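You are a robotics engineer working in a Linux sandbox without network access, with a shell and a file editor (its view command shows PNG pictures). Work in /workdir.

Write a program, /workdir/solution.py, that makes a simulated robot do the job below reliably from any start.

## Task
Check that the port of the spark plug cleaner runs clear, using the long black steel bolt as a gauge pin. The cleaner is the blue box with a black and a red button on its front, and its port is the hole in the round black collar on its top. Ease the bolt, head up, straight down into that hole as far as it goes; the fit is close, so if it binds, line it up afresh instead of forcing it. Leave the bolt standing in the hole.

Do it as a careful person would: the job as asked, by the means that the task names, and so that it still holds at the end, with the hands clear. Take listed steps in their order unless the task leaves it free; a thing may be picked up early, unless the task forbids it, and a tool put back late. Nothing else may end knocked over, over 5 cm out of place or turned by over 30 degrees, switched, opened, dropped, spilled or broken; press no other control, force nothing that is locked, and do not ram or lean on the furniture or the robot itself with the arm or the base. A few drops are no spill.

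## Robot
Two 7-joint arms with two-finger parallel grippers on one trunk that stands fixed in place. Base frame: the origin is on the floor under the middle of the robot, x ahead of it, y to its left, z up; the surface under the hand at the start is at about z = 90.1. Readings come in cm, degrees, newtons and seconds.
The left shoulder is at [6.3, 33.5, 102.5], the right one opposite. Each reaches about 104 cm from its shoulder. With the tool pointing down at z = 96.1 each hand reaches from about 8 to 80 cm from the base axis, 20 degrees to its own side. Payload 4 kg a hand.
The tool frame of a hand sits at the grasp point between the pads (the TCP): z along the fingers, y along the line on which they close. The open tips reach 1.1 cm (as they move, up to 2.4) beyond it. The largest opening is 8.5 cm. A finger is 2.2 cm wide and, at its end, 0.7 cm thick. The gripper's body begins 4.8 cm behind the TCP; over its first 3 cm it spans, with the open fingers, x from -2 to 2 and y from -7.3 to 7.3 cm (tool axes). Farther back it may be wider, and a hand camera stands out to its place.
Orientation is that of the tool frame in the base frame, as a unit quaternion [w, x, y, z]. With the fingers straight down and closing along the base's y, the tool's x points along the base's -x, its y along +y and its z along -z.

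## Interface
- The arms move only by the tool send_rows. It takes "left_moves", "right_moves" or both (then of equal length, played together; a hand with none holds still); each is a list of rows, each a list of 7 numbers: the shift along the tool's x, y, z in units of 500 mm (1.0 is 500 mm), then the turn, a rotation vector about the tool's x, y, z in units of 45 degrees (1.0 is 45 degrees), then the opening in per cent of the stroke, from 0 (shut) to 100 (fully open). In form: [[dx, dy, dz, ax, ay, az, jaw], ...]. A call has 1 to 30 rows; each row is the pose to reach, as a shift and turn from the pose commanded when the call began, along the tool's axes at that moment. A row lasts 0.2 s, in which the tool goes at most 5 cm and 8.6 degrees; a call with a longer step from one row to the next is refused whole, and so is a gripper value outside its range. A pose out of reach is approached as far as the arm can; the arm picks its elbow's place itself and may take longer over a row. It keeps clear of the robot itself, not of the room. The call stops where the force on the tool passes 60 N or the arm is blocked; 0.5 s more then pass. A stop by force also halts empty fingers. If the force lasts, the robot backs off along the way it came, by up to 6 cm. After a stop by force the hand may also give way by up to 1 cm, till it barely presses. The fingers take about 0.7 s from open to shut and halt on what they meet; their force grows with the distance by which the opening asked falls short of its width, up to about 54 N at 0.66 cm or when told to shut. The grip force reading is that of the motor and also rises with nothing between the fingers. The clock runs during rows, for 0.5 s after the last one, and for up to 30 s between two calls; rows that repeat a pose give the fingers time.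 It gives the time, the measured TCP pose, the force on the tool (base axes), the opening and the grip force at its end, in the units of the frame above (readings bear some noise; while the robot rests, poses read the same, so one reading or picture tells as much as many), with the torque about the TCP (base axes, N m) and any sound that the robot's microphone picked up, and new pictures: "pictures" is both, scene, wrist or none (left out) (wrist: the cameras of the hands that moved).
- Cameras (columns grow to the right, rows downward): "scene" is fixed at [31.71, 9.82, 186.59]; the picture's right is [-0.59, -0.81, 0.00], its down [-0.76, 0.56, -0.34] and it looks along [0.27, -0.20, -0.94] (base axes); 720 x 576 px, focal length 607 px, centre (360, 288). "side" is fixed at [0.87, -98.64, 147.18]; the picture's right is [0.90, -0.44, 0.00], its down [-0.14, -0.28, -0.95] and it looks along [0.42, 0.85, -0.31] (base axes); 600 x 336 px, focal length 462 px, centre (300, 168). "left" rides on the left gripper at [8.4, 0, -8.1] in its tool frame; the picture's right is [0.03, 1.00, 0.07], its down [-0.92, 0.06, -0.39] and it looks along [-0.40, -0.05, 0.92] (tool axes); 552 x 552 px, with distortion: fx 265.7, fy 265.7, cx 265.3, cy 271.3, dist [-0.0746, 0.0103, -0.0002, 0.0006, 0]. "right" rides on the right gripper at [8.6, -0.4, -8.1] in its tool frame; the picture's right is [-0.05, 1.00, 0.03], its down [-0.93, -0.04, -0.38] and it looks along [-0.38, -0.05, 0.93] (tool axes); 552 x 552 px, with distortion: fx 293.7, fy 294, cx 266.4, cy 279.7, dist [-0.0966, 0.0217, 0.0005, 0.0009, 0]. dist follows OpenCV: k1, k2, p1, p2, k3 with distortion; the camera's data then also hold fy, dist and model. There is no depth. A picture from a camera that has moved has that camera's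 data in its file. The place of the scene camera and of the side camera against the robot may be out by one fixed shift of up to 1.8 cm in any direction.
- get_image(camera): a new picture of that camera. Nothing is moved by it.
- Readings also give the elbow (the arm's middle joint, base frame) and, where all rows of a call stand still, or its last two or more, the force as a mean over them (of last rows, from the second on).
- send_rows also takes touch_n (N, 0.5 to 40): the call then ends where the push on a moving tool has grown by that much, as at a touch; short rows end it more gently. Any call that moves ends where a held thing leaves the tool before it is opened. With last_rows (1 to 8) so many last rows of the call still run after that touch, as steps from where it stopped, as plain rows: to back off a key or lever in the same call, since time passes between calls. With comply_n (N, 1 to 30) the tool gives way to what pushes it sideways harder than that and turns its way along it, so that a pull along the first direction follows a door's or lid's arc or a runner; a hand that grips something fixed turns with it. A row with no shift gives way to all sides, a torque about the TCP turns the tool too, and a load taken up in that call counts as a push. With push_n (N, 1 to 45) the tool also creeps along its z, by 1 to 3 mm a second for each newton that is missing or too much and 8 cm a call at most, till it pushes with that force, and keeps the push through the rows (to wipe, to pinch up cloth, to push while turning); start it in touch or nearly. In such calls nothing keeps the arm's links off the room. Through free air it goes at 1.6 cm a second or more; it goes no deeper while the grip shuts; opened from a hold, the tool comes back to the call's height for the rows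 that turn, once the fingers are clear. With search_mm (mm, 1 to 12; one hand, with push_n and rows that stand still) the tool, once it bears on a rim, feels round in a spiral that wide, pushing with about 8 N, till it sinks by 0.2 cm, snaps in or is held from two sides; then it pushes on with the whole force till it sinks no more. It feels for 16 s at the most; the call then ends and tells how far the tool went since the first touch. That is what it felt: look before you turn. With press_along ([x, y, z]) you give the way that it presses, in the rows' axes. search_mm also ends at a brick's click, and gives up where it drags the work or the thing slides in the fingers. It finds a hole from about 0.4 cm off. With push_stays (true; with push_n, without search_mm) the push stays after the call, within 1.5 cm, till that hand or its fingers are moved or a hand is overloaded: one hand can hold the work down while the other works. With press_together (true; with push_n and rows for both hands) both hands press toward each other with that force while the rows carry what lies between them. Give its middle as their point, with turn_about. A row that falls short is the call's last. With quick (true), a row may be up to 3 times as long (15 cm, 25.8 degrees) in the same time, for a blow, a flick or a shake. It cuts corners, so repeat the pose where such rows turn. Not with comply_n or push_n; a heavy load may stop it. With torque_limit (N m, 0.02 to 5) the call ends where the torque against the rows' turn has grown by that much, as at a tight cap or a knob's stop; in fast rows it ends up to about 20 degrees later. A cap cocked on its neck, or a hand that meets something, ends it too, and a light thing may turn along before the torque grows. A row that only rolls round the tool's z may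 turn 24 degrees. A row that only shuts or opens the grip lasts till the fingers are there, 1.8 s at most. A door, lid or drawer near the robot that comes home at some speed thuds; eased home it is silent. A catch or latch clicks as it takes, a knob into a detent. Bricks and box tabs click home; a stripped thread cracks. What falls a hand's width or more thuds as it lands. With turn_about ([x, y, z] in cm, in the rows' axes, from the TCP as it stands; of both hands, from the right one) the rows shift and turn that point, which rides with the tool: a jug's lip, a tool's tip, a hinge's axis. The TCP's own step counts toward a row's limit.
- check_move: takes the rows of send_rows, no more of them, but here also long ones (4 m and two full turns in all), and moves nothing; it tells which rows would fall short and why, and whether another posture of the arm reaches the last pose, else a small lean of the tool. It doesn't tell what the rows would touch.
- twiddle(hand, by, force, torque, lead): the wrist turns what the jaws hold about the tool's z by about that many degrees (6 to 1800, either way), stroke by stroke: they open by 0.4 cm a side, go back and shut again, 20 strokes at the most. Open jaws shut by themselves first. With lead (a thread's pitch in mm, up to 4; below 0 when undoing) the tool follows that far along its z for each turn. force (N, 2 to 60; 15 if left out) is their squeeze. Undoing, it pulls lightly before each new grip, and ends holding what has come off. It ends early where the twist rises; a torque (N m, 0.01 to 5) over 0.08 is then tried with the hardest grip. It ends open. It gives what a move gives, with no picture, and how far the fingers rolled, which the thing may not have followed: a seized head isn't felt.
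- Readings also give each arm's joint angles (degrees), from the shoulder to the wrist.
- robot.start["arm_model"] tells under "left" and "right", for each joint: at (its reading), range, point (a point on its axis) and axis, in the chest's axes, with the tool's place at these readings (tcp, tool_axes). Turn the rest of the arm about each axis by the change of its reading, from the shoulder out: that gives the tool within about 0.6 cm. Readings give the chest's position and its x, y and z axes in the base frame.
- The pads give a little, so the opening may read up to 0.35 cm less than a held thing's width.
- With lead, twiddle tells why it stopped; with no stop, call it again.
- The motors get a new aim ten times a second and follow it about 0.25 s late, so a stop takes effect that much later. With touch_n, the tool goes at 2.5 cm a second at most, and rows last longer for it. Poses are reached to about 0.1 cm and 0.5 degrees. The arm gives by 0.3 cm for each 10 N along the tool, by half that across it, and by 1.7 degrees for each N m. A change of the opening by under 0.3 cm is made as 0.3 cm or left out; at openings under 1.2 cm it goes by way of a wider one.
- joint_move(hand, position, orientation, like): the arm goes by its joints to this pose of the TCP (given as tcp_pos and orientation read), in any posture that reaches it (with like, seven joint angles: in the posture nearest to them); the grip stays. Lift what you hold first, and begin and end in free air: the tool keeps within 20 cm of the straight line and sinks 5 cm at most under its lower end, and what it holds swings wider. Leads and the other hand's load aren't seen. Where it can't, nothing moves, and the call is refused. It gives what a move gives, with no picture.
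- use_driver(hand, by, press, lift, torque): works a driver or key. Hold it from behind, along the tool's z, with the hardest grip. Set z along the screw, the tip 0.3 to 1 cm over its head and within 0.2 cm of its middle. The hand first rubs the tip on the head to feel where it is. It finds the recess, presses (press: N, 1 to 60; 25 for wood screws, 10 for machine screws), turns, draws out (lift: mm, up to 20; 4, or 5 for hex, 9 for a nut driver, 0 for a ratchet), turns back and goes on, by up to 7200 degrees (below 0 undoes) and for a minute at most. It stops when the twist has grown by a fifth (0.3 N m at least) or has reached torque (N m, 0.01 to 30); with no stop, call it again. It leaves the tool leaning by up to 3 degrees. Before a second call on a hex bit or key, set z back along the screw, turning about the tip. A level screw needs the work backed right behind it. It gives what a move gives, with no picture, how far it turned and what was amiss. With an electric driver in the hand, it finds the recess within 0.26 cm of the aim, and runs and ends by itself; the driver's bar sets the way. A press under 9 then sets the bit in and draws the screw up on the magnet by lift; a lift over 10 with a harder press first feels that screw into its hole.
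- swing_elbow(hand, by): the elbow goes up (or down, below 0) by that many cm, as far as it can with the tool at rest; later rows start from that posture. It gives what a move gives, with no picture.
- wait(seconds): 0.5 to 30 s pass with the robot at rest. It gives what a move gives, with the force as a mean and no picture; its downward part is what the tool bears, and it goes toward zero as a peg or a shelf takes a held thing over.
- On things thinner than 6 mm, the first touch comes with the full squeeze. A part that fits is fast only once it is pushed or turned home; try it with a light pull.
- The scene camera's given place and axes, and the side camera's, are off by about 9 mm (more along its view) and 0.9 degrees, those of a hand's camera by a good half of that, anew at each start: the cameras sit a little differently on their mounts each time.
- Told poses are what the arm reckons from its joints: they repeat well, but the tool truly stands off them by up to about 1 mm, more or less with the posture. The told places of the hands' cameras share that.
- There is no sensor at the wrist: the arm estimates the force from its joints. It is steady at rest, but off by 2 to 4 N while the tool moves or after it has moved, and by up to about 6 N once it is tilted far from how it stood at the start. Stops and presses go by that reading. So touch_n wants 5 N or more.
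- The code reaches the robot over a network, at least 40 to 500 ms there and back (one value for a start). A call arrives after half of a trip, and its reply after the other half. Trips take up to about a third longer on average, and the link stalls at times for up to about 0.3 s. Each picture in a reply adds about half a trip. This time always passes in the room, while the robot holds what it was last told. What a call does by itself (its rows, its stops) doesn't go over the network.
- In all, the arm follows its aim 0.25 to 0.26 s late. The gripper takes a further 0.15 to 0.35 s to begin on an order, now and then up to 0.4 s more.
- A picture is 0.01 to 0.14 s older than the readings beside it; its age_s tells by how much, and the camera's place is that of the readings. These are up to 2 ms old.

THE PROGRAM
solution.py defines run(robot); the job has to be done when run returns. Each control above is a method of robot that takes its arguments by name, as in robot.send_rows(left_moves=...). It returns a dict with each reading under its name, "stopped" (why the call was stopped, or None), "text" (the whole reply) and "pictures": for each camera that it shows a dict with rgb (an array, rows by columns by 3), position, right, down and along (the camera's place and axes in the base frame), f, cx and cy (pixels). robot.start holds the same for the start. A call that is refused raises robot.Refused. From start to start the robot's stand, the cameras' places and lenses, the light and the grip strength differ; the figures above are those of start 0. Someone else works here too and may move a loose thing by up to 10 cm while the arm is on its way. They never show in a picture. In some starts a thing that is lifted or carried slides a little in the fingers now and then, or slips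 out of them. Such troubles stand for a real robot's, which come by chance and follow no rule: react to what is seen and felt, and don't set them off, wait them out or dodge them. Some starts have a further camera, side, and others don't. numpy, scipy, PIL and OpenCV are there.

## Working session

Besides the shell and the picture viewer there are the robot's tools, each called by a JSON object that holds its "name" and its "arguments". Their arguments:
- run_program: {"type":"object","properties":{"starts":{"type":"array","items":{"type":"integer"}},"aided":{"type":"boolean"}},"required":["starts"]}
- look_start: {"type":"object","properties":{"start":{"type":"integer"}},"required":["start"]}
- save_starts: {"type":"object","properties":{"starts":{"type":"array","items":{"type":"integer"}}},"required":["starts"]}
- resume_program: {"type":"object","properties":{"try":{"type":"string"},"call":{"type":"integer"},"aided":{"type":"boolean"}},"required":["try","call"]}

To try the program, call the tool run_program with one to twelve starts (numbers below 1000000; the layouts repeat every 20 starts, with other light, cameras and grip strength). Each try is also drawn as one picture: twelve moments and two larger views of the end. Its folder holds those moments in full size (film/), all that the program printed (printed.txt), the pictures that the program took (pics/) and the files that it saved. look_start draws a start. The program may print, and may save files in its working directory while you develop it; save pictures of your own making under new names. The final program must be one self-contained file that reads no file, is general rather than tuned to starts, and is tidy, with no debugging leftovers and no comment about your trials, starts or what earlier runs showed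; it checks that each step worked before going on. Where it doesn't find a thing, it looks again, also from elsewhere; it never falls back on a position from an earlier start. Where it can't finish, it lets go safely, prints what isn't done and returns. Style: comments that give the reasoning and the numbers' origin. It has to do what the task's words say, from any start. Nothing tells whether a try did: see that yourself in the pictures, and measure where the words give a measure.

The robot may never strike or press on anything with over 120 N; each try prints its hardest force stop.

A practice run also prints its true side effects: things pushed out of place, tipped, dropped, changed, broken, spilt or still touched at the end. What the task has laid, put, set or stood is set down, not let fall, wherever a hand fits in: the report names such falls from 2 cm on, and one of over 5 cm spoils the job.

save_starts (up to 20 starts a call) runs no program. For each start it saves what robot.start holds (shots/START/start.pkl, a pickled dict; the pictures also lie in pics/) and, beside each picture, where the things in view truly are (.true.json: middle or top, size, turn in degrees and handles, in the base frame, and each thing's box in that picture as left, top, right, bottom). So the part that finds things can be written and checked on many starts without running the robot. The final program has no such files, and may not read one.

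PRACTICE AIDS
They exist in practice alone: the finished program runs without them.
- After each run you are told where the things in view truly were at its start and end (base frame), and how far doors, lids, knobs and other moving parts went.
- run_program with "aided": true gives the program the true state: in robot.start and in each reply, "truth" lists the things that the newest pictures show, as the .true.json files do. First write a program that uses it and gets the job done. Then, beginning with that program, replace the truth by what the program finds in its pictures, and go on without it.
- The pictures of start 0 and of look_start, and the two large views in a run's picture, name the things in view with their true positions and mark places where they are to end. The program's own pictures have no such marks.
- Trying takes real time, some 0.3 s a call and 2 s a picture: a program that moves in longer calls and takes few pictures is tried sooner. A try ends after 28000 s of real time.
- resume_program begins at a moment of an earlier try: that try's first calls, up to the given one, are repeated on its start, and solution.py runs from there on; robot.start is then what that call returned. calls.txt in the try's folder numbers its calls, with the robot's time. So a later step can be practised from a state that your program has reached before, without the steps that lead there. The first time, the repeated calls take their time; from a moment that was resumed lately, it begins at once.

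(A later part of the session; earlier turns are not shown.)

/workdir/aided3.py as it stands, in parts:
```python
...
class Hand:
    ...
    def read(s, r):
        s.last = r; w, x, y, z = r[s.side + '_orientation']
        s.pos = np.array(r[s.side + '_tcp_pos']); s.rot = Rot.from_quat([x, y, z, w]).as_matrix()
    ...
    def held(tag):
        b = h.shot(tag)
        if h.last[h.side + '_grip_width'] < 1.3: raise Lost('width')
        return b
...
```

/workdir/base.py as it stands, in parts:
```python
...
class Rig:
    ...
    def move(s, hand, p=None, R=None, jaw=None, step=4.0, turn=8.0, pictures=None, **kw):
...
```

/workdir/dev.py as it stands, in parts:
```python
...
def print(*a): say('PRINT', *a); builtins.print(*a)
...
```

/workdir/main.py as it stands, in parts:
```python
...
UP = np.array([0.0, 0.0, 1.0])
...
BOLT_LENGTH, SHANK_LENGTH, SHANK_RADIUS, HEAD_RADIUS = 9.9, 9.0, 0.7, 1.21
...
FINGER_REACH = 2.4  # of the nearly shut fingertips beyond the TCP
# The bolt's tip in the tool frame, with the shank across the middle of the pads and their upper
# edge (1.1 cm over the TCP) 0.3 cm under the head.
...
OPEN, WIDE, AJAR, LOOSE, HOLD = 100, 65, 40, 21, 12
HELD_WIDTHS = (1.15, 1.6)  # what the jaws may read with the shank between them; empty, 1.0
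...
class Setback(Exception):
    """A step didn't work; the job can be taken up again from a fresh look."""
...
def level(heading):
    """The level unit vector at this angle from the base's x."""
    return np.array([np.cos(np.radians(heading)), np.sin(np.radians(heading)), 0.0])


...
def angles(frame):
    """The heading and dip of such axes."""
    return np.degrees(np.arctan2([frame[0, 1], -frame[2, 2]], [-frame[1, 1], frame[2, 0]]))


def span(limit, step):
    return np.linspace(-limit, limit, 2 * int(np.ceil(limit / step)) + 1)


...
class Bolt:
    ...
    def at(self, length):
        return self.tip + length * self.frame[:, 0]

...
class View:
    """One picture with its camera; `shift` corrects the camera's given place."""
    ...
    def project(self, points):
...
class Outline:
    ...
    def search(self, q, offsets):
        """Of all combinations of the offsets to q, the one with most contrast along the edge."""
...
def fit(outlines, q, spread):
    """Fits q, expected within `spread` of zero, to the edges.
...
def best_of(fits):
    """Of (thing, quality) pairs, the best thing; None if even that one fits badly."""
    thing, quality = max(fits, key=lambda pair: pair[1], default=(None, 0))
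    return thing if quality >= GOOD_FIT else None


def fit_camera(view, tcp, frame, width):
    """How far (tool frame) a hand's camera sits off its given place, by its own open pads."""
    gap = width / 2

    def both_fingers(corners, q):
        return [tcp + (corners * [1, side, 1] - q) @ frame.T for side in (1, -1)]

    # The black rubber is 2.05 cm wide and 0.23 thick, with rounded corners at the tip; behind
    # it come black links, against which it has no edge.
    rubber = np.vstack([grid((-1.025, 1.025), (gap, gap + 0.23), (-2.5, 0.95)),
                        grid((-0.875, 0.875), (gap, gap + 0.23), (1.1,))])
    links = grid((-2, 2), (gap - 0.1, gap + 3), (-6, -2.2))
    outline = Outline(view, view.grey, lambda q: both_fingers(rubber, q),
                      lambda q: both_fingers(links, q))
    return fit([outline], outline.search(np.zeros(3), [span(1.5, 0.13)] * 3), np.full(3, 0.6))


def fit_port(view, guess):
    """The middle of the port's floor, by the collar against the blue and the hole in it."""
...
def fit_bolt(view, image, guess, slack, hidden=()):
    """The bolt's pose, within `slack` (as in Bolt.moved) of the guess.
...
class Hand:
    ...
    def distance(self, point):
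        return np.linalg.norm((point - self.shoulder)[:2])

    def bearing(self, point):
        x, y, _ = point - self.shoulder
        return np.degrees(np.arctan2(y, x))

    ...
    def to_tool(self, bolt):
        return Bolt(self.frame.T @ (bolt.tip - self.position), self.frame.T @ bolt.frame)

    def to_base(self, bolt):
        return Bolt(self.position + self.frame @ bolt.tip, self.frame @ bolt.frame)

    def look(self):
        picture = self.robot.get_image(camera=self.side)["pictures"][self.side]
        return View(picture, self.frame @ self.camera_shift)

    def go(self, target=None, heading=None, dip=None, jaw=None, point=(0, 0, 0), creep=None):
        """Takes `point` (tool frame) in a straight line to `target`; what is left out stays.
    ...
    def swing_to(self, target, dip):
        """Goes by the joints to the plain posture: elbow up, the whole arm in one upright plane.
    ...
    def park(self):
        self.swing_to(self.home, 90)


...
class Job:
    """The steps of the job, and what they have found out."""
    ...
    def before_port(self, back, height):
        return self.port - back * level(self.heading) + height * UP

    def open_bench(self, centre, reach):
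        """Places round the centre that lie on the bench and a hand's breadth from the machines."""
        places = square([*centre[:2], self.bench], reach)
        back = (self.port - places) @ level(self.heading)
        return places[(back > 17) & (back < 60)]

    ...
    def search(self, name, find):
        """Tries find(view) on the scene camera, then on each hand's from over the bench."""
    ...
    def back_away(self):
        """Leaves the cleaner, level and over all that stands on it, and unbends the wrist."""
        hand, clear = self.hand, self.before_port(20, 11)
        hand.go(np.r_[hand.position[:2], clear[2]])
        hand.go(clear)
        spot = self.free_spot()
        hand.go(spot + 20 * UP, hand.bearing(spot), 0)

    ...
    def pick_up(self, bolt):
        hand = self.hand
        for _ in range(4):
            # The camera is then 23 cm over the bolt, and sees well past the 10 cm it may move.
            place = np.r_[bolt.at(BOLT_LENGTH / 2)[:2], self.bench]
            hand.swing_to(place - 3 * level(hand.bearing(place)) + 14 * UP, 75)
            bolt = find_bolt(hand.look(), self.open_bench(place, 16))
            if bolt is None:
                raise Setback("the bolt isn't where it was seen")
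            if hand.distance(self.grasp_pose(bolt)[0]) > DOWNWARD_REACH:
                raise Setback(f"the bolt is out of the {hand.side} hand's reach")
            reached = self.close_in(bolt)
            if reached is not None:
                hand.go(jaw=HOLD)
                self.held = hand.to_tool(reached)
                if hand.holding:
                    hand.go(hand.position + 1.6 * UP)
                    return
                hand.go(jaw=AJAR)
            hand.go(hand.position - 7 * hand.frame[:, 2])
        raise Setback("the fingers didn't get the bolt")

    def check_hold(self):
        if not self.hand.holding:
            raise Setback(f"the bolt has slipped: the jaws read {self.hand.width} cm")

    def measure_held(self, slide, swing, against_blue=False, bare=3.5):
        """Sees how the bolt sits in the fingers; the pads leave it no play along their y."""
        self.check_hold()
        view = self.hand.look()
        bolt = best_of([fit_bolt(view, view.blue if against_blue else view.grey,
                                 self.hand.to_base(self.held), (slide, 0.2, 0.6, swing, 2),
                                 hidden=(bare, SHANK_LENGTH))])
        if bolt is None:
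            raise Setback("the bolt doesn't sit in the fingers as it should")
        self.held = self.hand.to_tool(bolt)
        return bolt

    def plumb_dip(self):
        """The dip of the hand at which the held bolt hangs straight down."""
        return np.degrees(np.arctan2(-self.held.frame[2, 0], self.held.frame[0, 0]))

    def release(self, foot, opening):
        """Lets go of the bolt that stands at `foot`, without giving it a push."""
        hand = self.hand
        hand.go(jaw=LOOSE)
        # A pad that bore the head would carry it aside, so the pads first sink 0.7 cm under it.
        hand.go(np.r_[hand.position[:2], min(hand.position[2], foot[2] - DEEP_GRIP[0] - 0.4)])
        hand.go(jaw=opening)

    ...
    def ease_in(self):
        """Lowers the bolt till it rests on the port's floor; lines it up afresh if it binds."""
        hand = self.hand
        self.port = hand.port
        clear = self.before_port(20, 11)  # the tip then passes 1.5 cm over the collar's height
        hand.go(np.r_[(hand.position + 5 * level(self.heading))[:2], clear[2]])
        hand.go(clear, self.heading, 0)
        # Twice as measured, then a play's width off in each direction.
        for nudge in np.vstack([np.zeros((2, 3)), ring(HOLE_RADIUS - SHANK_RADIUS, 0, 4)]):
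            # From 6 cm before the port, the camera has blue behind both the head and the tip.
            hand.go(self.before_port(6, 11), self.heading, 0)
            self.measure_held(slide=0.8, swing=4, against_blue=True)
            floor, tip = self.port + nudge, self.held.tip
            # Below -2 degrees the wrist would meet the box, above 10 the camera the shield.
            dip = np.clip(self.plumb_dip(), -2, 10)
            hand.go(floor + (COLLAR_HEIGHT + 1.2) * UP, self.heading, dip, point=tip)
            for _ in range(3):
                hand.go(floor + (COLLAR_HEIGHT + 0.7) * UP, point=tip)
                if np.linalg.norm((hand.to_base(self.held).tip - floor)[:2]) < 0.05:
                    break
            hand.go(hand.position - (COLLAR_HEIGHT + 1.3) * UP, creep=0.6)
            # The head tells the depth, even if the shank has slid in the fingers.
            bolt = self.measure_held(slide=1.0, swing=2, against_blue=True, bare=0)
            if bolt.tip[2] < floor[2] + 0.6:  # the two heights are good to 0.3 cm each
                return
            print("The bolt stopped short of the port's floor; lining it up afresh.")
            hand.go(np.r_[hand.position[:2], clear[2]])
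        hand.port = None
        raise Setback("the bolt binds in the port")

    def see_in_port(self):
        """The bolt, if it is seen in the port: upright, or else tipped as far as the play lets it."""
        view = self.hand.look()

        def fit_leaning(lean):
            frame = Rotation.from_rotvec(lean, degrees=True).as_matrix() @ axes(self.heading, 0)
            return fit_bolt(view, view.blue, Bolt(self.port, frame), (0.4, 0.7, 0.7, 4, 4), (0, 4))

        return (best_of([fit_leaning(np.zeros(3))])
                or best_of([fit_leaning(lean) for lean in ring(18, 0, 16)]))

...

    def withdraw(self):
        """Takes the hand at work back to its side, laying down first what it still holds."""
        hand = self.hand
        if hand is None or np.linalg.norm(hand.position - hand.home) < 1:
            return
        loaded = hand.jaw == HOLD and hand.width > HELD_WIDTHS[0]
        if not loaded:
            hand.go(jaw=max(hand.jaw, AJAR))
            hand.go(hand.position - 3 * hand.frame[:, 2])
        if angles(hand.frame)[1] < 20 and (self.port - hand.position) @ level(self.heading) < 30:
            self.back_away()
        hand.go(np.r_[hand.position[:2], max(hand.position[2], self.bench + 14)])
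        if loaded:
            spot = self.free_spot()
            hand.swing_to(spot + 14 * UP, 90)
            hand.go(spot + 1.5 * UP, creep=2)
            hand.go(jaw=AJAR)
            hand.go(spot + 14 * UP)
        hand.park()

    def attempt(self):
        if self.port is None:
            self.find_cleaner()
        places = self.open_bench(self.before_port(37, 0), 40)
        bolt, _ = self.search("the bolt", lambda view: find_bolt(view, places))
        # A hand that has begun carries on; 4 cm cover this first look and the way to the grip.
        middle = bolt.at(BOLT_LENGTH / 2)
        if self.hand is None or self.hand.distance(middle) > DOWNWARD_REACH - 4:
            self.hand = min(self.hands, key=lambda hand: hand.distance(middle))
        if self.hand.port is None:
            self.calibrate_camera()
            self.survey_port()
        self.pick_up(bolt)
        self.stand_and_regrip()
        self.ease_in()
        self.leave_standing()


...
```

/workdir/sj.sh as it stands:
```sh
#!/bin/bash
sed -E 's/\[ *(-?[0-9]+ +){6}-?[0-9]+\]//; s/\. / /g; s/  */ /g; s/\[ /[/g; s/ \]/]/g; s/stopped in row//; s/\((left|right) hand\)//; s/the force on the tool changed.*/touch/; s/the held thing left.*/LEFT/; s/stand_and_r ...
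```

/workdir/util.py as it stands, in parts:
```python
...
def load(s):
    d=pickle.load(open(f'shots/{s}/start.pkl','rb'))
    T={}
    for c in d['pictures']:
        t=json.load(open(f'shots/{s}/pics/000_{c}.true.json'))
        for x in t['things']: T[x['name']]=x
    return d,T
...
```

```bash
cd /workdir && ./sj.sh runs/015_start303/out.txt | grep -E "FIT (calib|survey|ease|stand)|ease_in.*touch|withdraw|back_away"; grep -E "go survey" runs/015_start303/out.txt | ./sj.sh; python3 - <<'EOF'
import pickle,numpy as np
from main import *
np.set_printoptions(suppress=True,precision=2)
L=pickle.load(open('runs/015_start303/log.pkl','rb')); p=np.array([84.2,5.0,99.9])
for k,l in enumerate(L):
    if l[0]=='survey_port':
        v=View(l[2],Rotation.from_quat(np.roll(l[3][l[1]+'_orientation'],-1)).as_matrix()@l[5]); r=fit_port(v,p); print(k,r[0]-p,r[1])
EOF
```

```text
FIT calibrate_camera 0 [1.0] [0.24 0.25 -1.68]
FIT survey_port 1 [0.99, 0.25, 0.3] [84.29 5.19 99.82] err [0.09 0.19 -0.08]
 go back_away r 36.0 [78.59 1.16 110.9] [5.2 -0] w 8.51 0.1 F [-0.9, -0.1, -0.4] 
 go back_away r 37.7 [64.29 3.17 110.99] [5.1 0] w 8.51 0.0 F [0.2, -1.2, -2.1] 
 go back_away r 40.2 [39.68 17.47 110.92] [56.8 0] w 8.51 0.0 F [0.0, -1.1, 0.3] 
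FIT stand 9 [0.86] mid [39.72 17.54 98.13] ang [56.7 0.2] tool [-1.27 -0.02 1.84] err [-0.08 0.04 0.03] tilt 180
FIT stand 10 [0.8] mid [39.75 17.48 95.91] ang [56.6 -0.7] tool [-1.3 -0.01 1.75] err [-0.05 -0.02 0.01] tilt 179
FIT ease_in 11 [0.79] mid [79.09 4.53 108.25] ang [5.2 -4.1] tool [-2.7 0.08 0.89] err [0.39 0.03 -0.05] tilt 180
 go ease_in r 95.7 [83.43 5.22 109.56] [5.6 3.8] w 1.36 28.8 F [-1.3, -2.7, 1.0]  12 : touch
FIT ease_in 12 [0.98] mid [83.95 5.27 106.83] ang [5.6 1.8] tool [-2.69 0.02 0.7] err [0.15 0.07 -0.07] tilt 176
FIT ease_in 13 [0.78] mid [79.06 4.6 108.22] ang [5.5 -4.2] tool [-2.73 0.02 0.88] err [0.36 -0 -0.08] tilt 180
 go ease_in r 105.8 [83.34 5.11 109.56] [5.4 3.7] w 1.36 28.5 F [-0.4, -1.2, 1.2]  13 : touch
FIT ease_in 14 [1.0] mid [83.85 5.16 106.81] ang [5.4 1.8] tool [-2.71 0.01 0.69] err [0.15 0.06 -0.09] tilt 176
FIT ease_in 15 [0.85] mid [79.08 4.62 108.3] ang [4.9 -4.2] tool [-2.75 0.04 0.91] err [0.38 0.02 -0] tilt 180
 go ease_in r 114.2 [83.61 5.13 109.57] [5.8 3.7] w 1.36 28.7 F [-0.2, -3.6, 2.0]  13 : touch
FIT ease_in 16 [0.96] mid [84.12 5.16 106.8] ang [5.8 1.9] tool [-2.73 0.03 0.69] err [0.12 0.06 0] tilt 176
FIT ease_in 17 [0.79] mid [79.06 4.7 108.22] ang [5.2 -4.1] tool [-2.83 0.11 0.9] err [0.36 -0 -0.08] tilt 180
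 go ease_in r 124.0 [83.37 5.51 109.6] [5.4 3.4] w 1.36 28.4 F [0.0, -1.8, 2.3]  12 : touch
FIT ease_in 18 [0.98] mid [83.91 5.51 106.83] ang [5.4 1.4] tool [-2.74 0.05 0.7] err [0.21 0.01 -0.07] tilt 177
FIT ease_in 19 [0.81] mid [79.13 4.71 108.24] ang [5.5 -4.2] tool [-2.72 0.05 0.9] err [0.33 0.01 -0.06] tilt 180
 go ease_in r 133.3 [83.14 5.21 109.61] [5.3 3.8] w 1.36 28.9 F [-0.4, -2.1, 1.4]  13 : touch
FIT ease_in 20 [0.98] mid [83.65 5.28 106.85] ang [5.3 1.7] tool [-2.72 -0.01 0.7] err [0.15 0.08 -0.05] tilt 176
FIT ease_in 21 [0.82] mid [79 4.64 108.2] ang [5.3 -3.8] tool [-2.76 0.04 0.88] err [0.4 0.04 -0] tilt 180
 go ease_in r 141.3 [83.4 4.92 109.57] [5.2 3.6] w 1.36 28.9 F [0.0, -1.8, 1.0]  11 : touch
FIT ease_in 22 [1.0] mid [83.87 4.95 106.82] ang [5.2 1.9] tool [-2.71 0.01 0.64] err [0.17 0.05 0.02] tilt 176
 go back_away r 143.5 [83.37 5.01 110.96] [5.2 3.7] w 1.36 29.1 F [-0.4, -3.1, -1.3] 
 go back_away r 145.3 [64.22 3.21 111.01] [5.2 3.7] w 1.36 28.7 F [0.5, -1.2, -1.5] 
 go back_away r 147.8 [39.72 17.52 110.93] [56.6 0.1] w 1.36 28.9 F [2.7, -0.2, 0.1] 
 go withdraw r 148.7 [39.77 17.56 110.92] [56.8 0] w 1.36 28.7 F [1.3, -0.7, -1.3] 
 sw withdraw r 148.7 [39.77 17.56 110.92] [56.8 0] w 1.36 
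 go survey_port r 31.3 [64 3.19 111.76] [5 0.] w 8.51 0.1 F [-1.7, -0.4, -0.8] 
 go survey_port r 33.3 [77.92 8.21 110.8] [5 -0.1] w 8.51 0.2 F [-1.3, -0.4, 0.7] 
 go survey_port r 34.8 [78.56 1.14 110.82] [5.2 -0] w 8.51 0.0 F [-1.5, -1.1, 0.8] 
1 [ 0.13  0.19 -0.11] 1.0
2 [-0.02  0.16 -0.04] 1.0
3 [-0.1   0.15  0.07] 1.0
```

```bash
cd /workdir && cat > t14.py <<'EOF'
import pickle,numpy as np,cv2,sys
from main import *
ims=[]
for a in sys.argv[1:]:
    d,k=a.split(':'); l=pickle.load(open(f'runs/{d}/log.pkl','rb'))[int(k)]
    im=(255*(l[2]['rgb'][:,:,::-1]/255.)**.6).astype(np.uint8)[230:552,170:370]; ims.append(cv2.resize(im,None,fx=2,fy=2,interpolation=cv2.INTER_CUBIC))
cv2.imwrite('pics/a.png',np.hstack(ims))
EOF
python3 t14.py 015_start303:11 015_start303:12 015_start318:9 015_start312:9; grep -h "FIT calib" runs/01[45]*/out.txt | sed 's/.*\] \[//' | tr '\n' ' '; echo;  grep -h -B0 "FIT ease_in" runs/01[45]*/out.txt | grep -v "^$" | sed -E 's/.*\[([01]\.[0-9]+)\] mid.*ang \[ *[-0-9.]+ +([-0-9. ]+)\].*/\1:\2/' | tr -d ' ' | tr '\n' ' '
```

```text
 0.55  0.36 -0.51]  0.09 -0.39 -0.48] -0.83 -0.34  0.66] 0.06 0.14 0.33]  0.63  0.14 -0.34]  0.37 -0.41 -0.7 ] 0.36 0.11 0.13] -0.2   0.54 -0.01] -0.06  0.63  0.28] -0.2   0.11 -0.13]  0.21 -0.21 -0.78]  0.29 -0.62  0.39] -0.12  0.55  0.95] -0.89 -0.35  0.65]  0.27 -0.64  0.39]  0.24  0.25 -1.68] 0.05 0.16 0.41] -0.39 -0.29  0.43] -0.26 -0.17  0.35] 0.41 0.46 0.97]  0.24 -0.22 -0.03]  0.99  0.58 -0.2 ] -0.12 -0.1  -0.09] -0.01 -0.41 -0.01] 
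0.93:-0.1 -- 0.95:0.5 -- 0.93:-0. -- 0.95:0.2 -- 0.95:-0.2 -- 0.95:0.1 -- 0.95:-0.2 -- 0.96:-0.4 -- 0.93:-0.3 -- 0.95:0.1 -- 0.93:-0.6 -- 0.97:-0. -- 0.96:-0.8 -- 1.0:-0. -- 0.99:-0.2 -- 1.0:-0.7 -- 0.98:-0. -- 1.0:0.4 -- 0.86:0.3 -- 1.0:0.3 -- 0.99:0. -- 0.98:-0.1 -- 0.98:-0.2 -- 1.0:0.4 -- 0.97:-0.5 -- 1.0:-0.3 -- 0.99:-0.3 -- 1.0:-0.2 -- 0.95:-1.2 -- 1.0:0.5 -- 1.0:-0.7 -- 1.0:0.2 -- 0.79:-4.1 -- 0.98:1.8 -- 0.78:-4.2 -- 1.0:1.8 -- 0.85:-4.2 -- 0.96:1.9 -- 0.79:-4.1 -- 0.98:1.4 -- 0.81:-4.2 -- 0.98:1.7 -- 0.82:-3.8 -- 1.0:1.9 -- 0.99:0.5 -- 1.0:0.1 -- 0.96:-0.6 -- 0.89:-0.3 -- 1.0:0.6 -- 1.0:-0.1 -- 0.98:0. -- 1.0:0. -- 1.0:-0.2 -- 1.0:-0.2 -- 0.99:-0.2 -- 1.0:0.3 -- 0.98:-0.4 -- 1.0:-0.1 
```

View /workdir/pics/a.png

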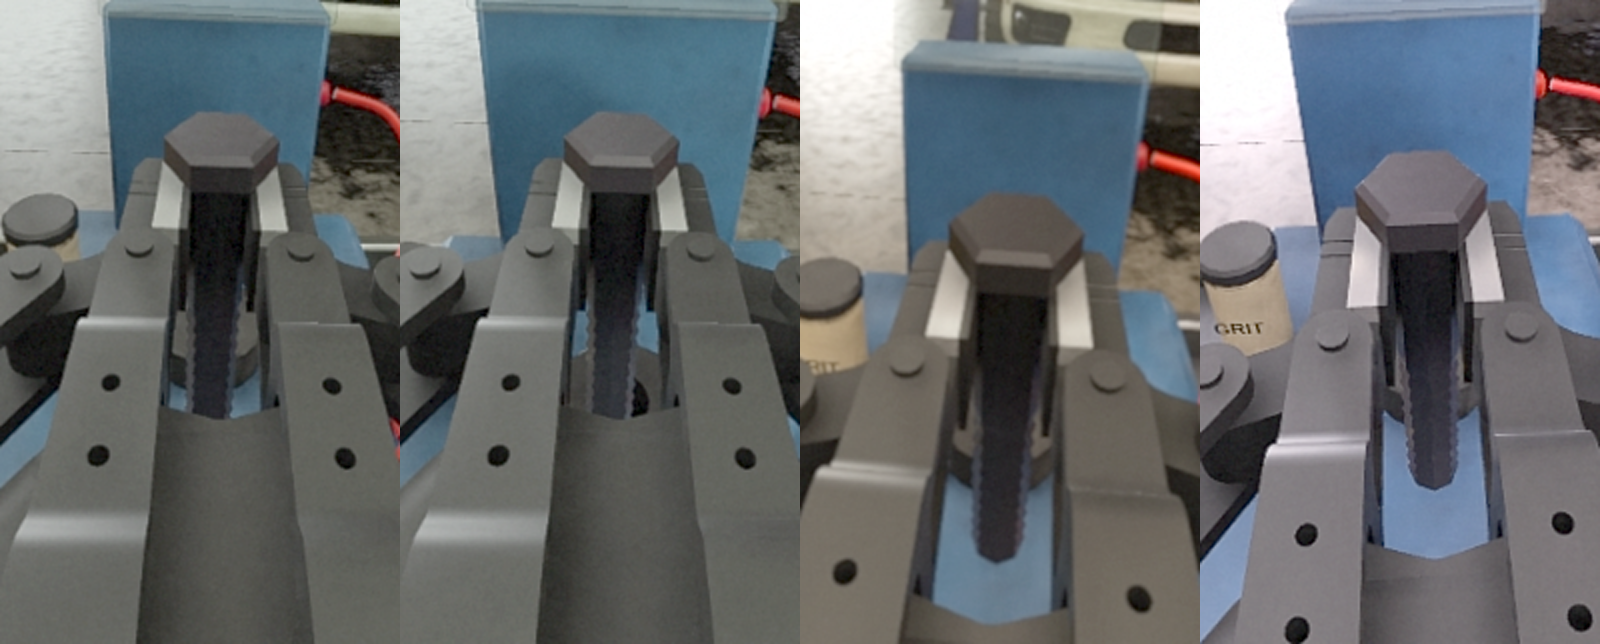

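```bash
cd /workdir && cat > t15.py <<'EOF'
import pickle,numpy as np,glob
from main import *
np.set_printoptions(suppress=True,precision=2)
def load(d,k=None):
    L=pickle.load(open(f'{d}/log.pkl','rb')); l=L[k] if k is not None else [l for l in L if l[0]=='ease_in'][0]
    F=Rotation.from_quat(np.roll(l[3][l[1]+'_orientation'],-1)).as_matrix(); return View(l[2],F@l[5]),np.array(l[3][l[1]+'_tcp_pos']),F
obs=[(load('runs/015_start303',11),(276,439.5)),(load('runs/015_start318',9),(262.5,541)),(load('runs/015_start312',9),(287.5,509))]
r=least_squares(lambda p:np.concatenate([v.project(t+F@p)-px for (v,t,F),px in obs]),[1,0,-4.8]); print(r.x,r.fun)
P=r.x
o=[]
for d in sorted(glob.glob('runs/01[45]*')):
    v,t,F=load(d); e=F.T@(v.eye-t); z=e[2]+(P[2]-e[2])*(e[0]+7.8)/(e[0]-P[0]); o.append(f'{d[-3:]}:{e[[0,2]]}->{z:.2f}')
print(' '.join(o))
EOF
python3 t15.py
```

```text
[ 1.   -0.03 -5.  ] [ 0.7   0.71  1.29 -1.68 -1.82  1.67]
115:[ 8.69 -8.56]->-0.92 201:[ 8.18 -8.17]->-1.12 202:[ 7.23 -7.32]->-1.72 206:[ 8.92 -8.45]->-1.17 207:[ 8.09 -7.39]->-2.03 208:[ 8.33 -7.74]->-1.71 210:[ 8.39 -7.28]->-2.29 211:[ 7.23 -7.53]->-1.42 214:[ 8.64 -8.74]->-0.68 216:[ 8.6  -7.48]->-2.13 202:[ 7.18 -7.32]->-1.69 216:[ 8.6  -7.46]->-2.15 303:[ 7.7  -9.34]->0.69 304:[ 7.81 -6.99]->-2.43 305:[ 7.75 -7.67]->-1.51 309:[ 8.42 -6.6 ]->-3.10 312:[ 8.53 -7.84]->-1.68 313:[ 8.47 -7.66]->-1.86 317:[ 8.3  -7.99]->-1.39 318:[ 7.53 -7.8 ]->-1.23
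```

```bash
cd /workdir && cp main.py main_v15.py && python3 - <<'EOF'
s=open('main.py').read()
def rep(a,b):
    global s
    assert s.count(a)==1,(s.count(a),a)
    s=s.replace(a,b)
rep('''# The bolt's tip in the tool frame, with''','''PALM_EDGE = np.array([1.0, 0, -5.0])  # tool frame: the hand's camera looks down over this edge
# The bolt's tip in the tool frame, with''')
a=s.index('    def measure_held('); b=s.index('    def plumb_dip(')
s=s[:a]+'''    def measure_held(self, slide, swing, against_blue=False):
        """Sees how far the bolt has slid and swung; the pads leave it no play along their y.

        With no swing, or with the tip out of sight, it goes by the head and keeps the lean.
        """
        self.check_hold()
        hand = self.hand
        view = hand.look()
        # A camera that sits far back on its bracket has the palm before the tip's near side.
        palm, tip = view.project(
            hand.position + np.array([PALM_EDGE, self.held.tip - [0, 0, 1]]) @ hand.frame.T)
        leans, bare = ((swing, 2), 3.5) if swing and tip[1] < palm[1] else ((0.1, 0.1), 0)
        bolt = best_of([fit_bolt(view, view.blue if against_blue else view.grey,
                                 hand.to_base(self.held), (slide, 0.2, 0.6, *leans),
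                                 hidden=(bare, SHANK_LENGTH))])
        if bolt is None:
            raise Setback("the bolt doesn't sit in the fingers as it should")
        self.held = hand.to_tool(bolt)
        return bolt

'''+s[b:]
rep("self.measure_held(slide=1.0, swing=2, against_blue=True, bare=0)","self.measure_held(slide=1.0, swing=0, against_blue=True)")
rep('''    return fit([outline], outline.search(np.zeros(3), [span(1.5, 0.13)] * 3), np.full(3, 0.6))
''','''    q = np.zeros(3)
    for reach in (2.2, 0.6):  # the search takes the perspective for linear, so go over it again
        q = outline.search(q, [span(reach, 0.14)] * 3)
    return fit([outline], q, np.full(3, 0.6))
''')
rep('''"""The bolt, if it is seen in the port: upright, or else tipped as far as the play lets it."""''','''"""The bolt, if it is seen in the port: upright, or else tipped against the hole's rim."""''')
a=s.index('    def withdraw('); b=s.index('    def attempt(')
s=s[:a]+'''    def withdraw(self):
        """Takes the hand at work back to its side, setting down first what it still holds."""
        hand = self.hand
        if hand is None or np.linalg.norm(hand.position - hand.home) < 1:
            return
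        if angles(hand.frame)[1] < 20 and (self.port - hand.position) @ level(self.heading) < 30:
            self.back_away()
        if hand.jaw == HOLD and hand.width > HELD_WIDTHS[0]:
            below = np.r_[hand.position[:2], self.bench]
            hand.go(below + 1.5 * UP, creep=1.2)
            self.release(below, AJAR)
        # Back till the fingertips are past the bolt, and up till the swing can't sink onto it.
        hand.go(hand.position - 3 * hand.frame[:, 2], jaw=max(hand.jaw, AJAR))
        hand.go(np.r_[hand.position[:2], self.bench + 20])
        hand.park()

'''+s[b:]
rep('''            # The camera is then 23 cm over the bolt, and sees well past the 10 cm it may move.
            place = np.r_[bolt.at(BOLT_LENGTH / 2)[:2], self.bench]
            hand.swing_to(place - 3 * level(hand.bearing(place)) + 14 * UP, 75)
''','''            # The camera is then 22 cm over the bolt, and takes in the 10 cm that it may move.
            place = bolt.at(BOLT_LENGTH / 2)
            hand.swing_to(place - 3 * level(hand.bearing(place)) + 13 * UP, 75)
''')
open('main.py','w').write(s)
EOF
cat > t16.py <<'EOF'
import pickle,numpy as np,glob,time
from main import *
from multiprocessing import Pool
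np.set_printoptions(suppress=True,precision=2)
def one(d):
    L=pickle.load(open(f'{d}/log.pkl','rb')); l=L[0]; true=L[1][5]; rng=np.random.default_rng(int(d[-3:])); o=[]
    F=Rotation.from_quat(np.roll(l[3][l[1]+'_orientation'],-1)).as_matrix()
    for k in range(5):
        want=true if k==0 else rng.uniform(-1.9,1.9,3)
        q,g=fit_camera(View(l[2],F@(true-want)),np.array(l[3][l[1]+'_tcp_pos']),F,l[3][l[1]+'_grip_width'])
        if np.linalg.norm(q-want)>.08 or g<.8: o.append((d[-3:],want,q-want,round(g,2)))
    return o
for o in Pool(8).map(one,sorted(glob.glob('runs/01[45]*'))):
    for x in o: print(*x)
EOF
python3 t16.py; grep -E " (8[0-9]|14[0-3])\.[0-9] s" runs/015_start303/calls.txt | tr '\n' ';'; grep -E "go (stand|ease)" runs/015_start303/out.txt | ./sj.sh | sed -n 5,8p | cut -c1-70
```

```text
39 80.1 s send_rows;40 80.9 s send_rows;41 82.4 s send_rows;42 83.3 s send_rows;43 84.7 s send_rows;44 86.2 s send_rows;45 88.5 s send_rows;90 141.3 s send_rows;91 141.4 s get_image;92 142.6 s send_rows;93 143.5 s send_rows; go stand r 83.3 [39.5 17.04 98.59] [56.8 0] w 3.41 0.2 F [0.6, -0.5, 
 go stand r 84.7 [39.44 17.14 98.57] [56.8 0] w 1.36 28.9 F [1.0, -2.0
 go ease_in r 86.2 [44.44 17.54 110.94] [56.8 0] w 1.36 28.9 F [-0.3, 
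 go ease_in r 88.5 [64.13 3.23 110.81] [5.2 -0] w 1.36 28.3 F [-0.7, -
```

```bash
cd /workdir && python3 - <<'EOF'
s=open('main.py').read()
def rep(a,b):
    global s
    assert s.count(a)==1,(s.count(a),a)
    s=s.replace(a,b)
rep('''            return
        if angles(hand.frame)[1] < 20''','''            return
        if hand.jaw != HOLD or hand.width < HELD_WIDTHS[0]:
            hand.go(jaw=max(hand.jaw, AJAR))
        if angles(hand.frame)[1] < 20''')
rep('''        if hand.jaw == HOLD and hand.width > HELD_WIDTHS[0]:
            below''','''        if hand.jaw == HOLD:
            below''')
rep("hand.go(hand.position - 3 * hand.frame[:, 2], jaw=max(hand.jaw, AJAR))","hand.go(hand.position - 3 * hand.frame[:, 2])")
open('main.py','w').write(s)
EOF
cat > exp1.py <<'EOF'

def _run(robot):
    job = Job(robot); hand = job.hand = job.hands[1]; hand.jaw = HOLD
    hand.camera_shift = np.array([0.24, 0.25, -1.68]); job.port = np.array([84.14, 5.15, 99.91]); job.heading = 5.2; job.bench = 90.91
    job.withdraw(); job.attempt(); job.withdraw()
EOF
cat main.py dev.py exp1.py > solution.py
```

```text
(no output)
```

{"name": "resume_program", "arguments": {"try": "015_start303", "call": 92, "aided": true}}

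```text
start 303: the program ran to its end; ended at 273 s after 69 calls; force stops 0; side effects: none; picture: runs/016_start303/film.png
truly, at the start (base frame, cm): long M14 bolt middle [47.7, -0.9, 91.8], turned -84.0 degrees; plug port top [84.2, 5.0, 99.9], turned -84.0 degrees; 68 mm wheel bearing middle [55.5, 26.5, 91.9], turned -74.0 degrees; tail lamp bulb middle [64.0, -9.6, 93.3], turned -71.0 degrees; 68 mm wheel bearing middle [54.5, 38.2, 91.9], turned -79.0 degrees; tail lamp bulb middle [65.7, -3.2, 93.3], turned -102.0 degrees; spark plug middle [67.0, 18.9, 91.8], turned -99.0 degrees; bearing packer feed lever middle [75.5, 25.0, 123.0], turned to -0.0 degrees (shut 0.0, open 70.0); spark plug middle [67.3, 14.6, 91.8], turned -85.0 degrees; shop sponge middle [27.9, 52.4, 92.7]; spark plug middle [67.7, 11.2, 91.8], turned -85.0 degrees; spark plug middle [68.0, 7.4, 91.8], turned -88.0 degrees
truly, at the end (base frame, cm): 
truly, parts that move: bearing packer feed lever turns from 0 (shut) to 70 (open) degrees: -0 at the start, -0 to -0 on the way, -0 at the end; heater dial turns from 0 (shut) to 120 (open) degrees: 0 at the start, 0 to 0 on the way, 0 at the end; bearing packer quill slides from 0 (shut) to 75 (open) mm: -0 at the start, -0 to -0 on the way, -0 at the end; vent button slides from 0 (shut) to 4 (open) mm: -0 at the start, -0 to -0 on the way, -0 at the end; cap tester pump turns from 0 (shut) to 32 (open) degrees: -0 at the start, -0 to -0 on the way, -0 at the end; blast button slides from 0 (shut) to 4 (open) mm: -0 at the start, -0 to -0 on the way, -0 at the end; spark button slides from 0 (shut) to 4 (open) mm: -0 at the start, -0 to -0 on the way, -0 at the end; plug shield turns from 0 (shut) to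 100 (open) degrees: 95.7 at the start, 95.7 to 95.7 on the way, 95.7 at the end
```

```bash
cd /workdir && ./sj.sh runs/016_start303/out.txt | grep -E "FIT|touch|END|PRINT|Error|Setback|pick_up" | cut -c1-170
```

```text
 go withdraw r 160.5 [39.83 17.5 98.57] [56.3 -0.1] w 1.36 29.4 F [1.5, -0.5, 1.9]  26 : touch
FIT search -1 [] 
FIT search -1 [0.44, 1.0, 0.5] mid [39.45 18.82 95.88] ang [-0 0.1]
FIT calibrate_camera 0 [0.99] [0.27 0.22 -1.65]
FIT survey_port 1 [1.0, 0.19, 0.27] [84.38 5.23 99.81] err [0.18 0.23 -0.09]
 sw pick_up r 209.6 [37.87 16.31 108.89] [57.6 74.9] w 8.51 
FIT pick_up 4 [0.23, 0.24, 0.27, 0.29] mid [42.32 1.18 92.01] ang [-96.5 87.8] tool [-14.44 11.81 13.62] err [2.22 -16.82 -3.89] tilt 180
FIT pick_up 4 [1.0, 0.27] mid [40.08 18.03 95.9] ang [0 0.] tool [-0.84 0.9 13.23] err [-0.02 0.03 -0] tilt 180
FIT close_in 5 [1.0] mid [40.12 18.12 95.72] ang [-0 0.3] tool [-1.29 0.05 8.9] err [0.02 0.12 -0.18] tilt 180
FIT close_in 6 [1.0] mid [40.05 18.04 95.88] ang [-0 0.3] tool [-0.98 -0.05 3.65] err [-0.05 0.04 -0.02] tilt 180
 go pick_up r 218.5 [39.6 17.34 97.74] [56.3 29.9] w 1.36 25.7 F [2.0, -0.8, 0.3] 
 go pick_up r 219.4 [39.54 17.27 99.37] [56.4 30] w 1.36 24.8 F [-0.4, 0.7, -4.0] 
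FIT stand 7 [0.96] mid [39.86 17.55 98.14] ang [56.8 -0.2] tool [-1.2 -0.04 1.7] err [-0.04 0.05 0.04] tilt 180
 go stand r 226.2 [39.54 16.6 97.74] [56.7 29.9] w 1.36 25.1 F [-0.4, 0.4, 1.2]  12 : touch
FIT stand 8 [0.95] mid [39.97 17.35 95.87] ang [56.7 -0.1] tool [-1.19 -0.05 1.68] err [-0.03 0.05 -0.03] tilt 180
FIT ease_in 9 [0.92] mid [78.81 4.76 108.23] ang [5.1 0.1] tool [-2.61 0.04 0.52] err [0.01 0.06 0.03] tilt 180
 go ease_in r 249.3 [83.69 5.11 107.51] [5.3 -0.3] w 1.36 29.6 F [-0.6, -1.4, 2.9]  28 : touch
FIT ease_in 10 [1.0] mid [84.21 5.2 104.9] ang [5.3 -0.3] tool [-2.61 -0.02 0.52] err [0.01 0.1 0] tilt 179
FIT see_in_port 11 [1.0] mid [84.17 5.29 104.91] ang [5.2 0.6] tool [-2.17 -0.12 0.47]
FIT see_in_port 12 [1.0] mid [84.16 5.29 104.87] ang [5.2 0.1] tool [-2.3 -0.13 9.46]
```

```bash
cd /workdir && sed -n '/    def plumb_dip/,$p' main.py; awk 'length>100{print FILENAME": "FNR}' main.py
```

```text
    def plumb_dip(self):
        """The dip of the hand at which the held bolt hangs straight down."""
        return np.degrees(np.arctan2(-self.held.frame[2, 0], self.held.frame[0, 0]))

    def release(self, foot, opening):
        """Lets go of the bolt that stands at `foot`, without giving it a push."""
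        hand = self.hand
        hand.go(jaw=LOOSE)
        # A pad that bore the head would carry it aside, so the pads first sink 0.7 cm under it.
        hand.go(np.r_[hand.position[:2], min(hand.position[2], foot[2] - DEEP_GRIP[0] - 0.4)])
        hand.go(jaw=opening)

    def stand_and_regrip(self):
        """Trades the fingertip grip for a deep one, with the pads just under the head."""
        hand, spot = self.hand, self.free_spot()
        bearing = hand.bearing(spot)
        self.check_hold()
        # The closing pads have brought the bolt into the plane between them.
        self.held = Bolt(self.held.tip * [1, 0, 1],
                         Rotation.from_euler("y", self.plumb_dip(), degrees=True).as_matrix())
        # The tip stays low all the way, so that a bolt that slips can't fall far.
        hand.go(np.r_[spot[:2], hand.position[2]], bearing)
        self.check_hold()
        hand.go(spot + 2.3 * UP, dip=self.plumb_dip(), point=self.held.tip)
        self.measure_held(slide=1.0, swing=20)
        # The level wrist's underside is 6.2 cm below the TCP and has to clear the bench by 0.6;
        # six degrees of dip lift it by a centimetre.
        dip = max(self.plumb_dip(), 6 * (6.2 + 0.6 + self.held.tip[0]), 0)
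        hand.go(spot + UP, dip=dip, point=self.held.tip)
        hand.go(hand.position - 1.8 * UP, creep=0.7)
        foot = self.measure_held(slide=1.0, swing=5).tip
        self.release(foot, AJAR)
        hand.go(foot, dip=0, point=DEEP_GRIP)
        hand.go(jaw=HOLD)
        self.held = Bolt(DEEP_GRIP, np.eye(3))
        self.check_hold()

    def ease_in(self):
        """Lowers the bolt till it rests on the port's floor; lines it up afresh if it binds."""
        hand = self.hand
        self.port = hand.port
        clear = self.before_port(20, 11)  # the tip then passes 1.5 cm over the collar's height
        hand.go(np.r_[(hand.position + 5 * level(self.heading))[:2], clear[2]])
        hand.go(clear, self.heading, 0)
        # Twice as measured, then a play's width off in each direction.
        for nudge in np.vstack([np.zeros((2, 3)), ring(HOLE_RADIUS - SHANK_RADIUS, 0, 4)]):
            # From 6 cm before the port, the camera has blue behind both the head and the tip.
            hand.go(self.before_port(6, 11), self.heading, 0)
            self.measure_held(slide=0.8, swing=4, against_blue=True)
            floor, tip = self.port + nudge, self.held.tip
            # Below -2 degrees the wrist would meet the box, above 10 the camera the shield.
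            dip = np.clip(self.plumb_dip(), -2, 10)
            hand.go(floor + (COLLAR_HEIGHT + 1.2) * UP, self.heading, dip, point=tip)
            for _ in range(3):
                hand.go(floor + (COLLAR_HEIGHT + 0.7) * UP, point=tip)
                if np.linalg.norm((hand.to_base(self.held).tip - floor)[:2]) < 0.05:
                    break
            hand.go(hand.position - (COLLAR_HEIGHT + 1.3) * UP, creep=0.6)
            # The head tells the depth, even if the shank has slid in the fingers.
            bolt = self.measure_held(slide=1.0, swing=0, against_blue=True)
            if bolt.tip[2] < floor[2] + 0.6:  # the two heights are good to 0.3 cm each
                return
            print("The bolt stopped short of the port's floor; lining it up afresh.")
            hand.go(np.r_[hand.position[:2], clear[2]])
        hand.port = None
        raise Setback("the bolt binds in the port")

    def see_in_port(self):
        """The bolt, if it is seen in the port: upright, or else tipped against the hole's rim."""
        view = self.hand.look()

        def fit_leaning(lean):
            frame = Rotation.from_rotvec(lean, degrees=True).as_matrix() @ axes(self.heading, 0)
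            return fit_bolt(view, view.blue, Bolt(self.port, frame), (0.4, 0.7, 0.7, 4, 4), (0, 4))

        return (best_of([fit_leaning(np.zeros(3))])
                or best_of([fit_leaning(lean) for lean in ring(18, 0, 16)]))

    def leave_standing(self):
        """Lets go, rights the bolt if it tips over in the hole, and draws straight back."""
        hand, ahead = self.hand, level(self.heading)
        self.release(self.port, WIDE)
        middle = hand.position
        for _ in range(3):
            bolt = self.see_in_port()
            # On its flat tip the bolt stands by itself up to 5 degrees: 0.8 cm at the head.
            if bolt is None or np.linalg.norm((bolt.at(SHANK_LENGTH) - self.port)[:2]) < 0.8:
                break
            # The closing pads right it sideways; fore and aft, the hand has to fetch it.
            hand.go(middle + (bolt.at(-DEEP_GRIP[0]) - self.port) @ ahead * ahead)
            hand.go(jaw=HOLD)
            hand.go(middle)
            self.release(self.port, WIDE)
        for back in (9, 5):
            hand.go(hand.position - back * ahead)
            if self.see_in_port() is not None:
                return
        raise Setback("the bolt isn't seen standing in the port")

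    def withdraw(self):
        """Takes the hand at work back to its side, setting down first what it still holds."""
        hand = self.hand
        if hand is None or np.linalg.norm(hand.position - hand.home) < 1:
            return
        if hand.jaw != HOLD or hand.width < HELD_WIDTHS[0]:
            hand.go(jaw=max(hand.jaw, AJAR))
        if angles(hand.frame)[1] < 20 and (self.port - hand.position) @ level(self.heading) < 30:
            self.back_away()
        if hand.jaw == HOLD:
            below = np.r_[hand.position[:2], self.bench]
            hand.go(below + 1.5 * UP, creep=1.2)
            self.release(below, AJAR)
        # Back till the fingertips are past the bolt, and up till the swing can't sink onto it.
        hand.go(hand.position - 3 * hand.frame[:, 2])
        hand.go(np.r_[hand.position[:2], self.bench + 20])
        hand.park()

    def attempt(self):
        if self.port is None:
            self.find_cleaner()
        places = self.open_bench(self.before_port(37, 0), 40)
        bolt, _ = self.search("the bolt", lambda view: find_bolt(view, places))
        # A hand that has begun carries on; 4 cm cover this first look and the way to the grip.
        middle = bolt.at(BOLT_LENGTH / 2)
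        if self.hand is None or self.hand.distance(middle) > DOWNWARD_REACH - 4:
            self.hand = min(self.hands, key=lambda hand: hand.distance(middle))
        if self.hand.port is None:
            self.calibrate_camera()
            self.survey_port()
        self.pick_up(bolt)
        self.stand_and_regrip()
        self.ease_in()
        self.leave_standing()


def run(robot):
    job, done = Job(robot), False
    try:
        for hand in job.hands:
            hand.park()
        for _ in range(ATTEMPTS):
            try:
                job.attempt()
                done = True
            except (Setback, robot.Refused) as setback:
                print(f"Setback: {setback}.")
            job.withdraw()
            if done:
                break
    except (Setback, robot.Refused) as error:
        print(f"The arms can't go on: {error}.")
    print("The port runs clear: the bolt stands in it, head up, as deep as it goes." if done
          else "Not done: the bolt doesn't stand in the port, so the port isn't checked.")
```

```bash
cd /workdir && python3 - <<'EOF'
s=open('main.py').read()
def rep(a,b):
    global s
    assert s.count(a)==1,(s.count(a),a)
    s=s.replace(a,b)
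rep('''        # Back till the fingertips are past the bolt, and up till the swing can't sink onto it.
        hand.go(hand.position - 3 * hand.frame[:, 2])
        hand.go(np.r_[hand.position[:2], self.bench + 20])
''','''        # Back till the fingertips are past the bolt, and up till the swing can't sink onto it.
        # At that height a hand that points down reaches only 60 cm from its shoulder.
        hand.go(hand.position - 3 * hand.frame[:, 2])
        out = min(hand.distance(hand.position), 58) * level(hand.bearing(hand.position))
        hand.go(hand.shoulder + out + (self.bench + 20) * UP)
''')
rep('''        places = self.open_bench(self.before_port(37, 0), 40)
''','''        places = self.open_bench(self.before_port(37, 0), 40)  # the bench between the two arms
''')
open('main.py','w').write(s)
EOF
cp main.py solution.py; python3 -c "import solution"
```

```text
(no output)
```

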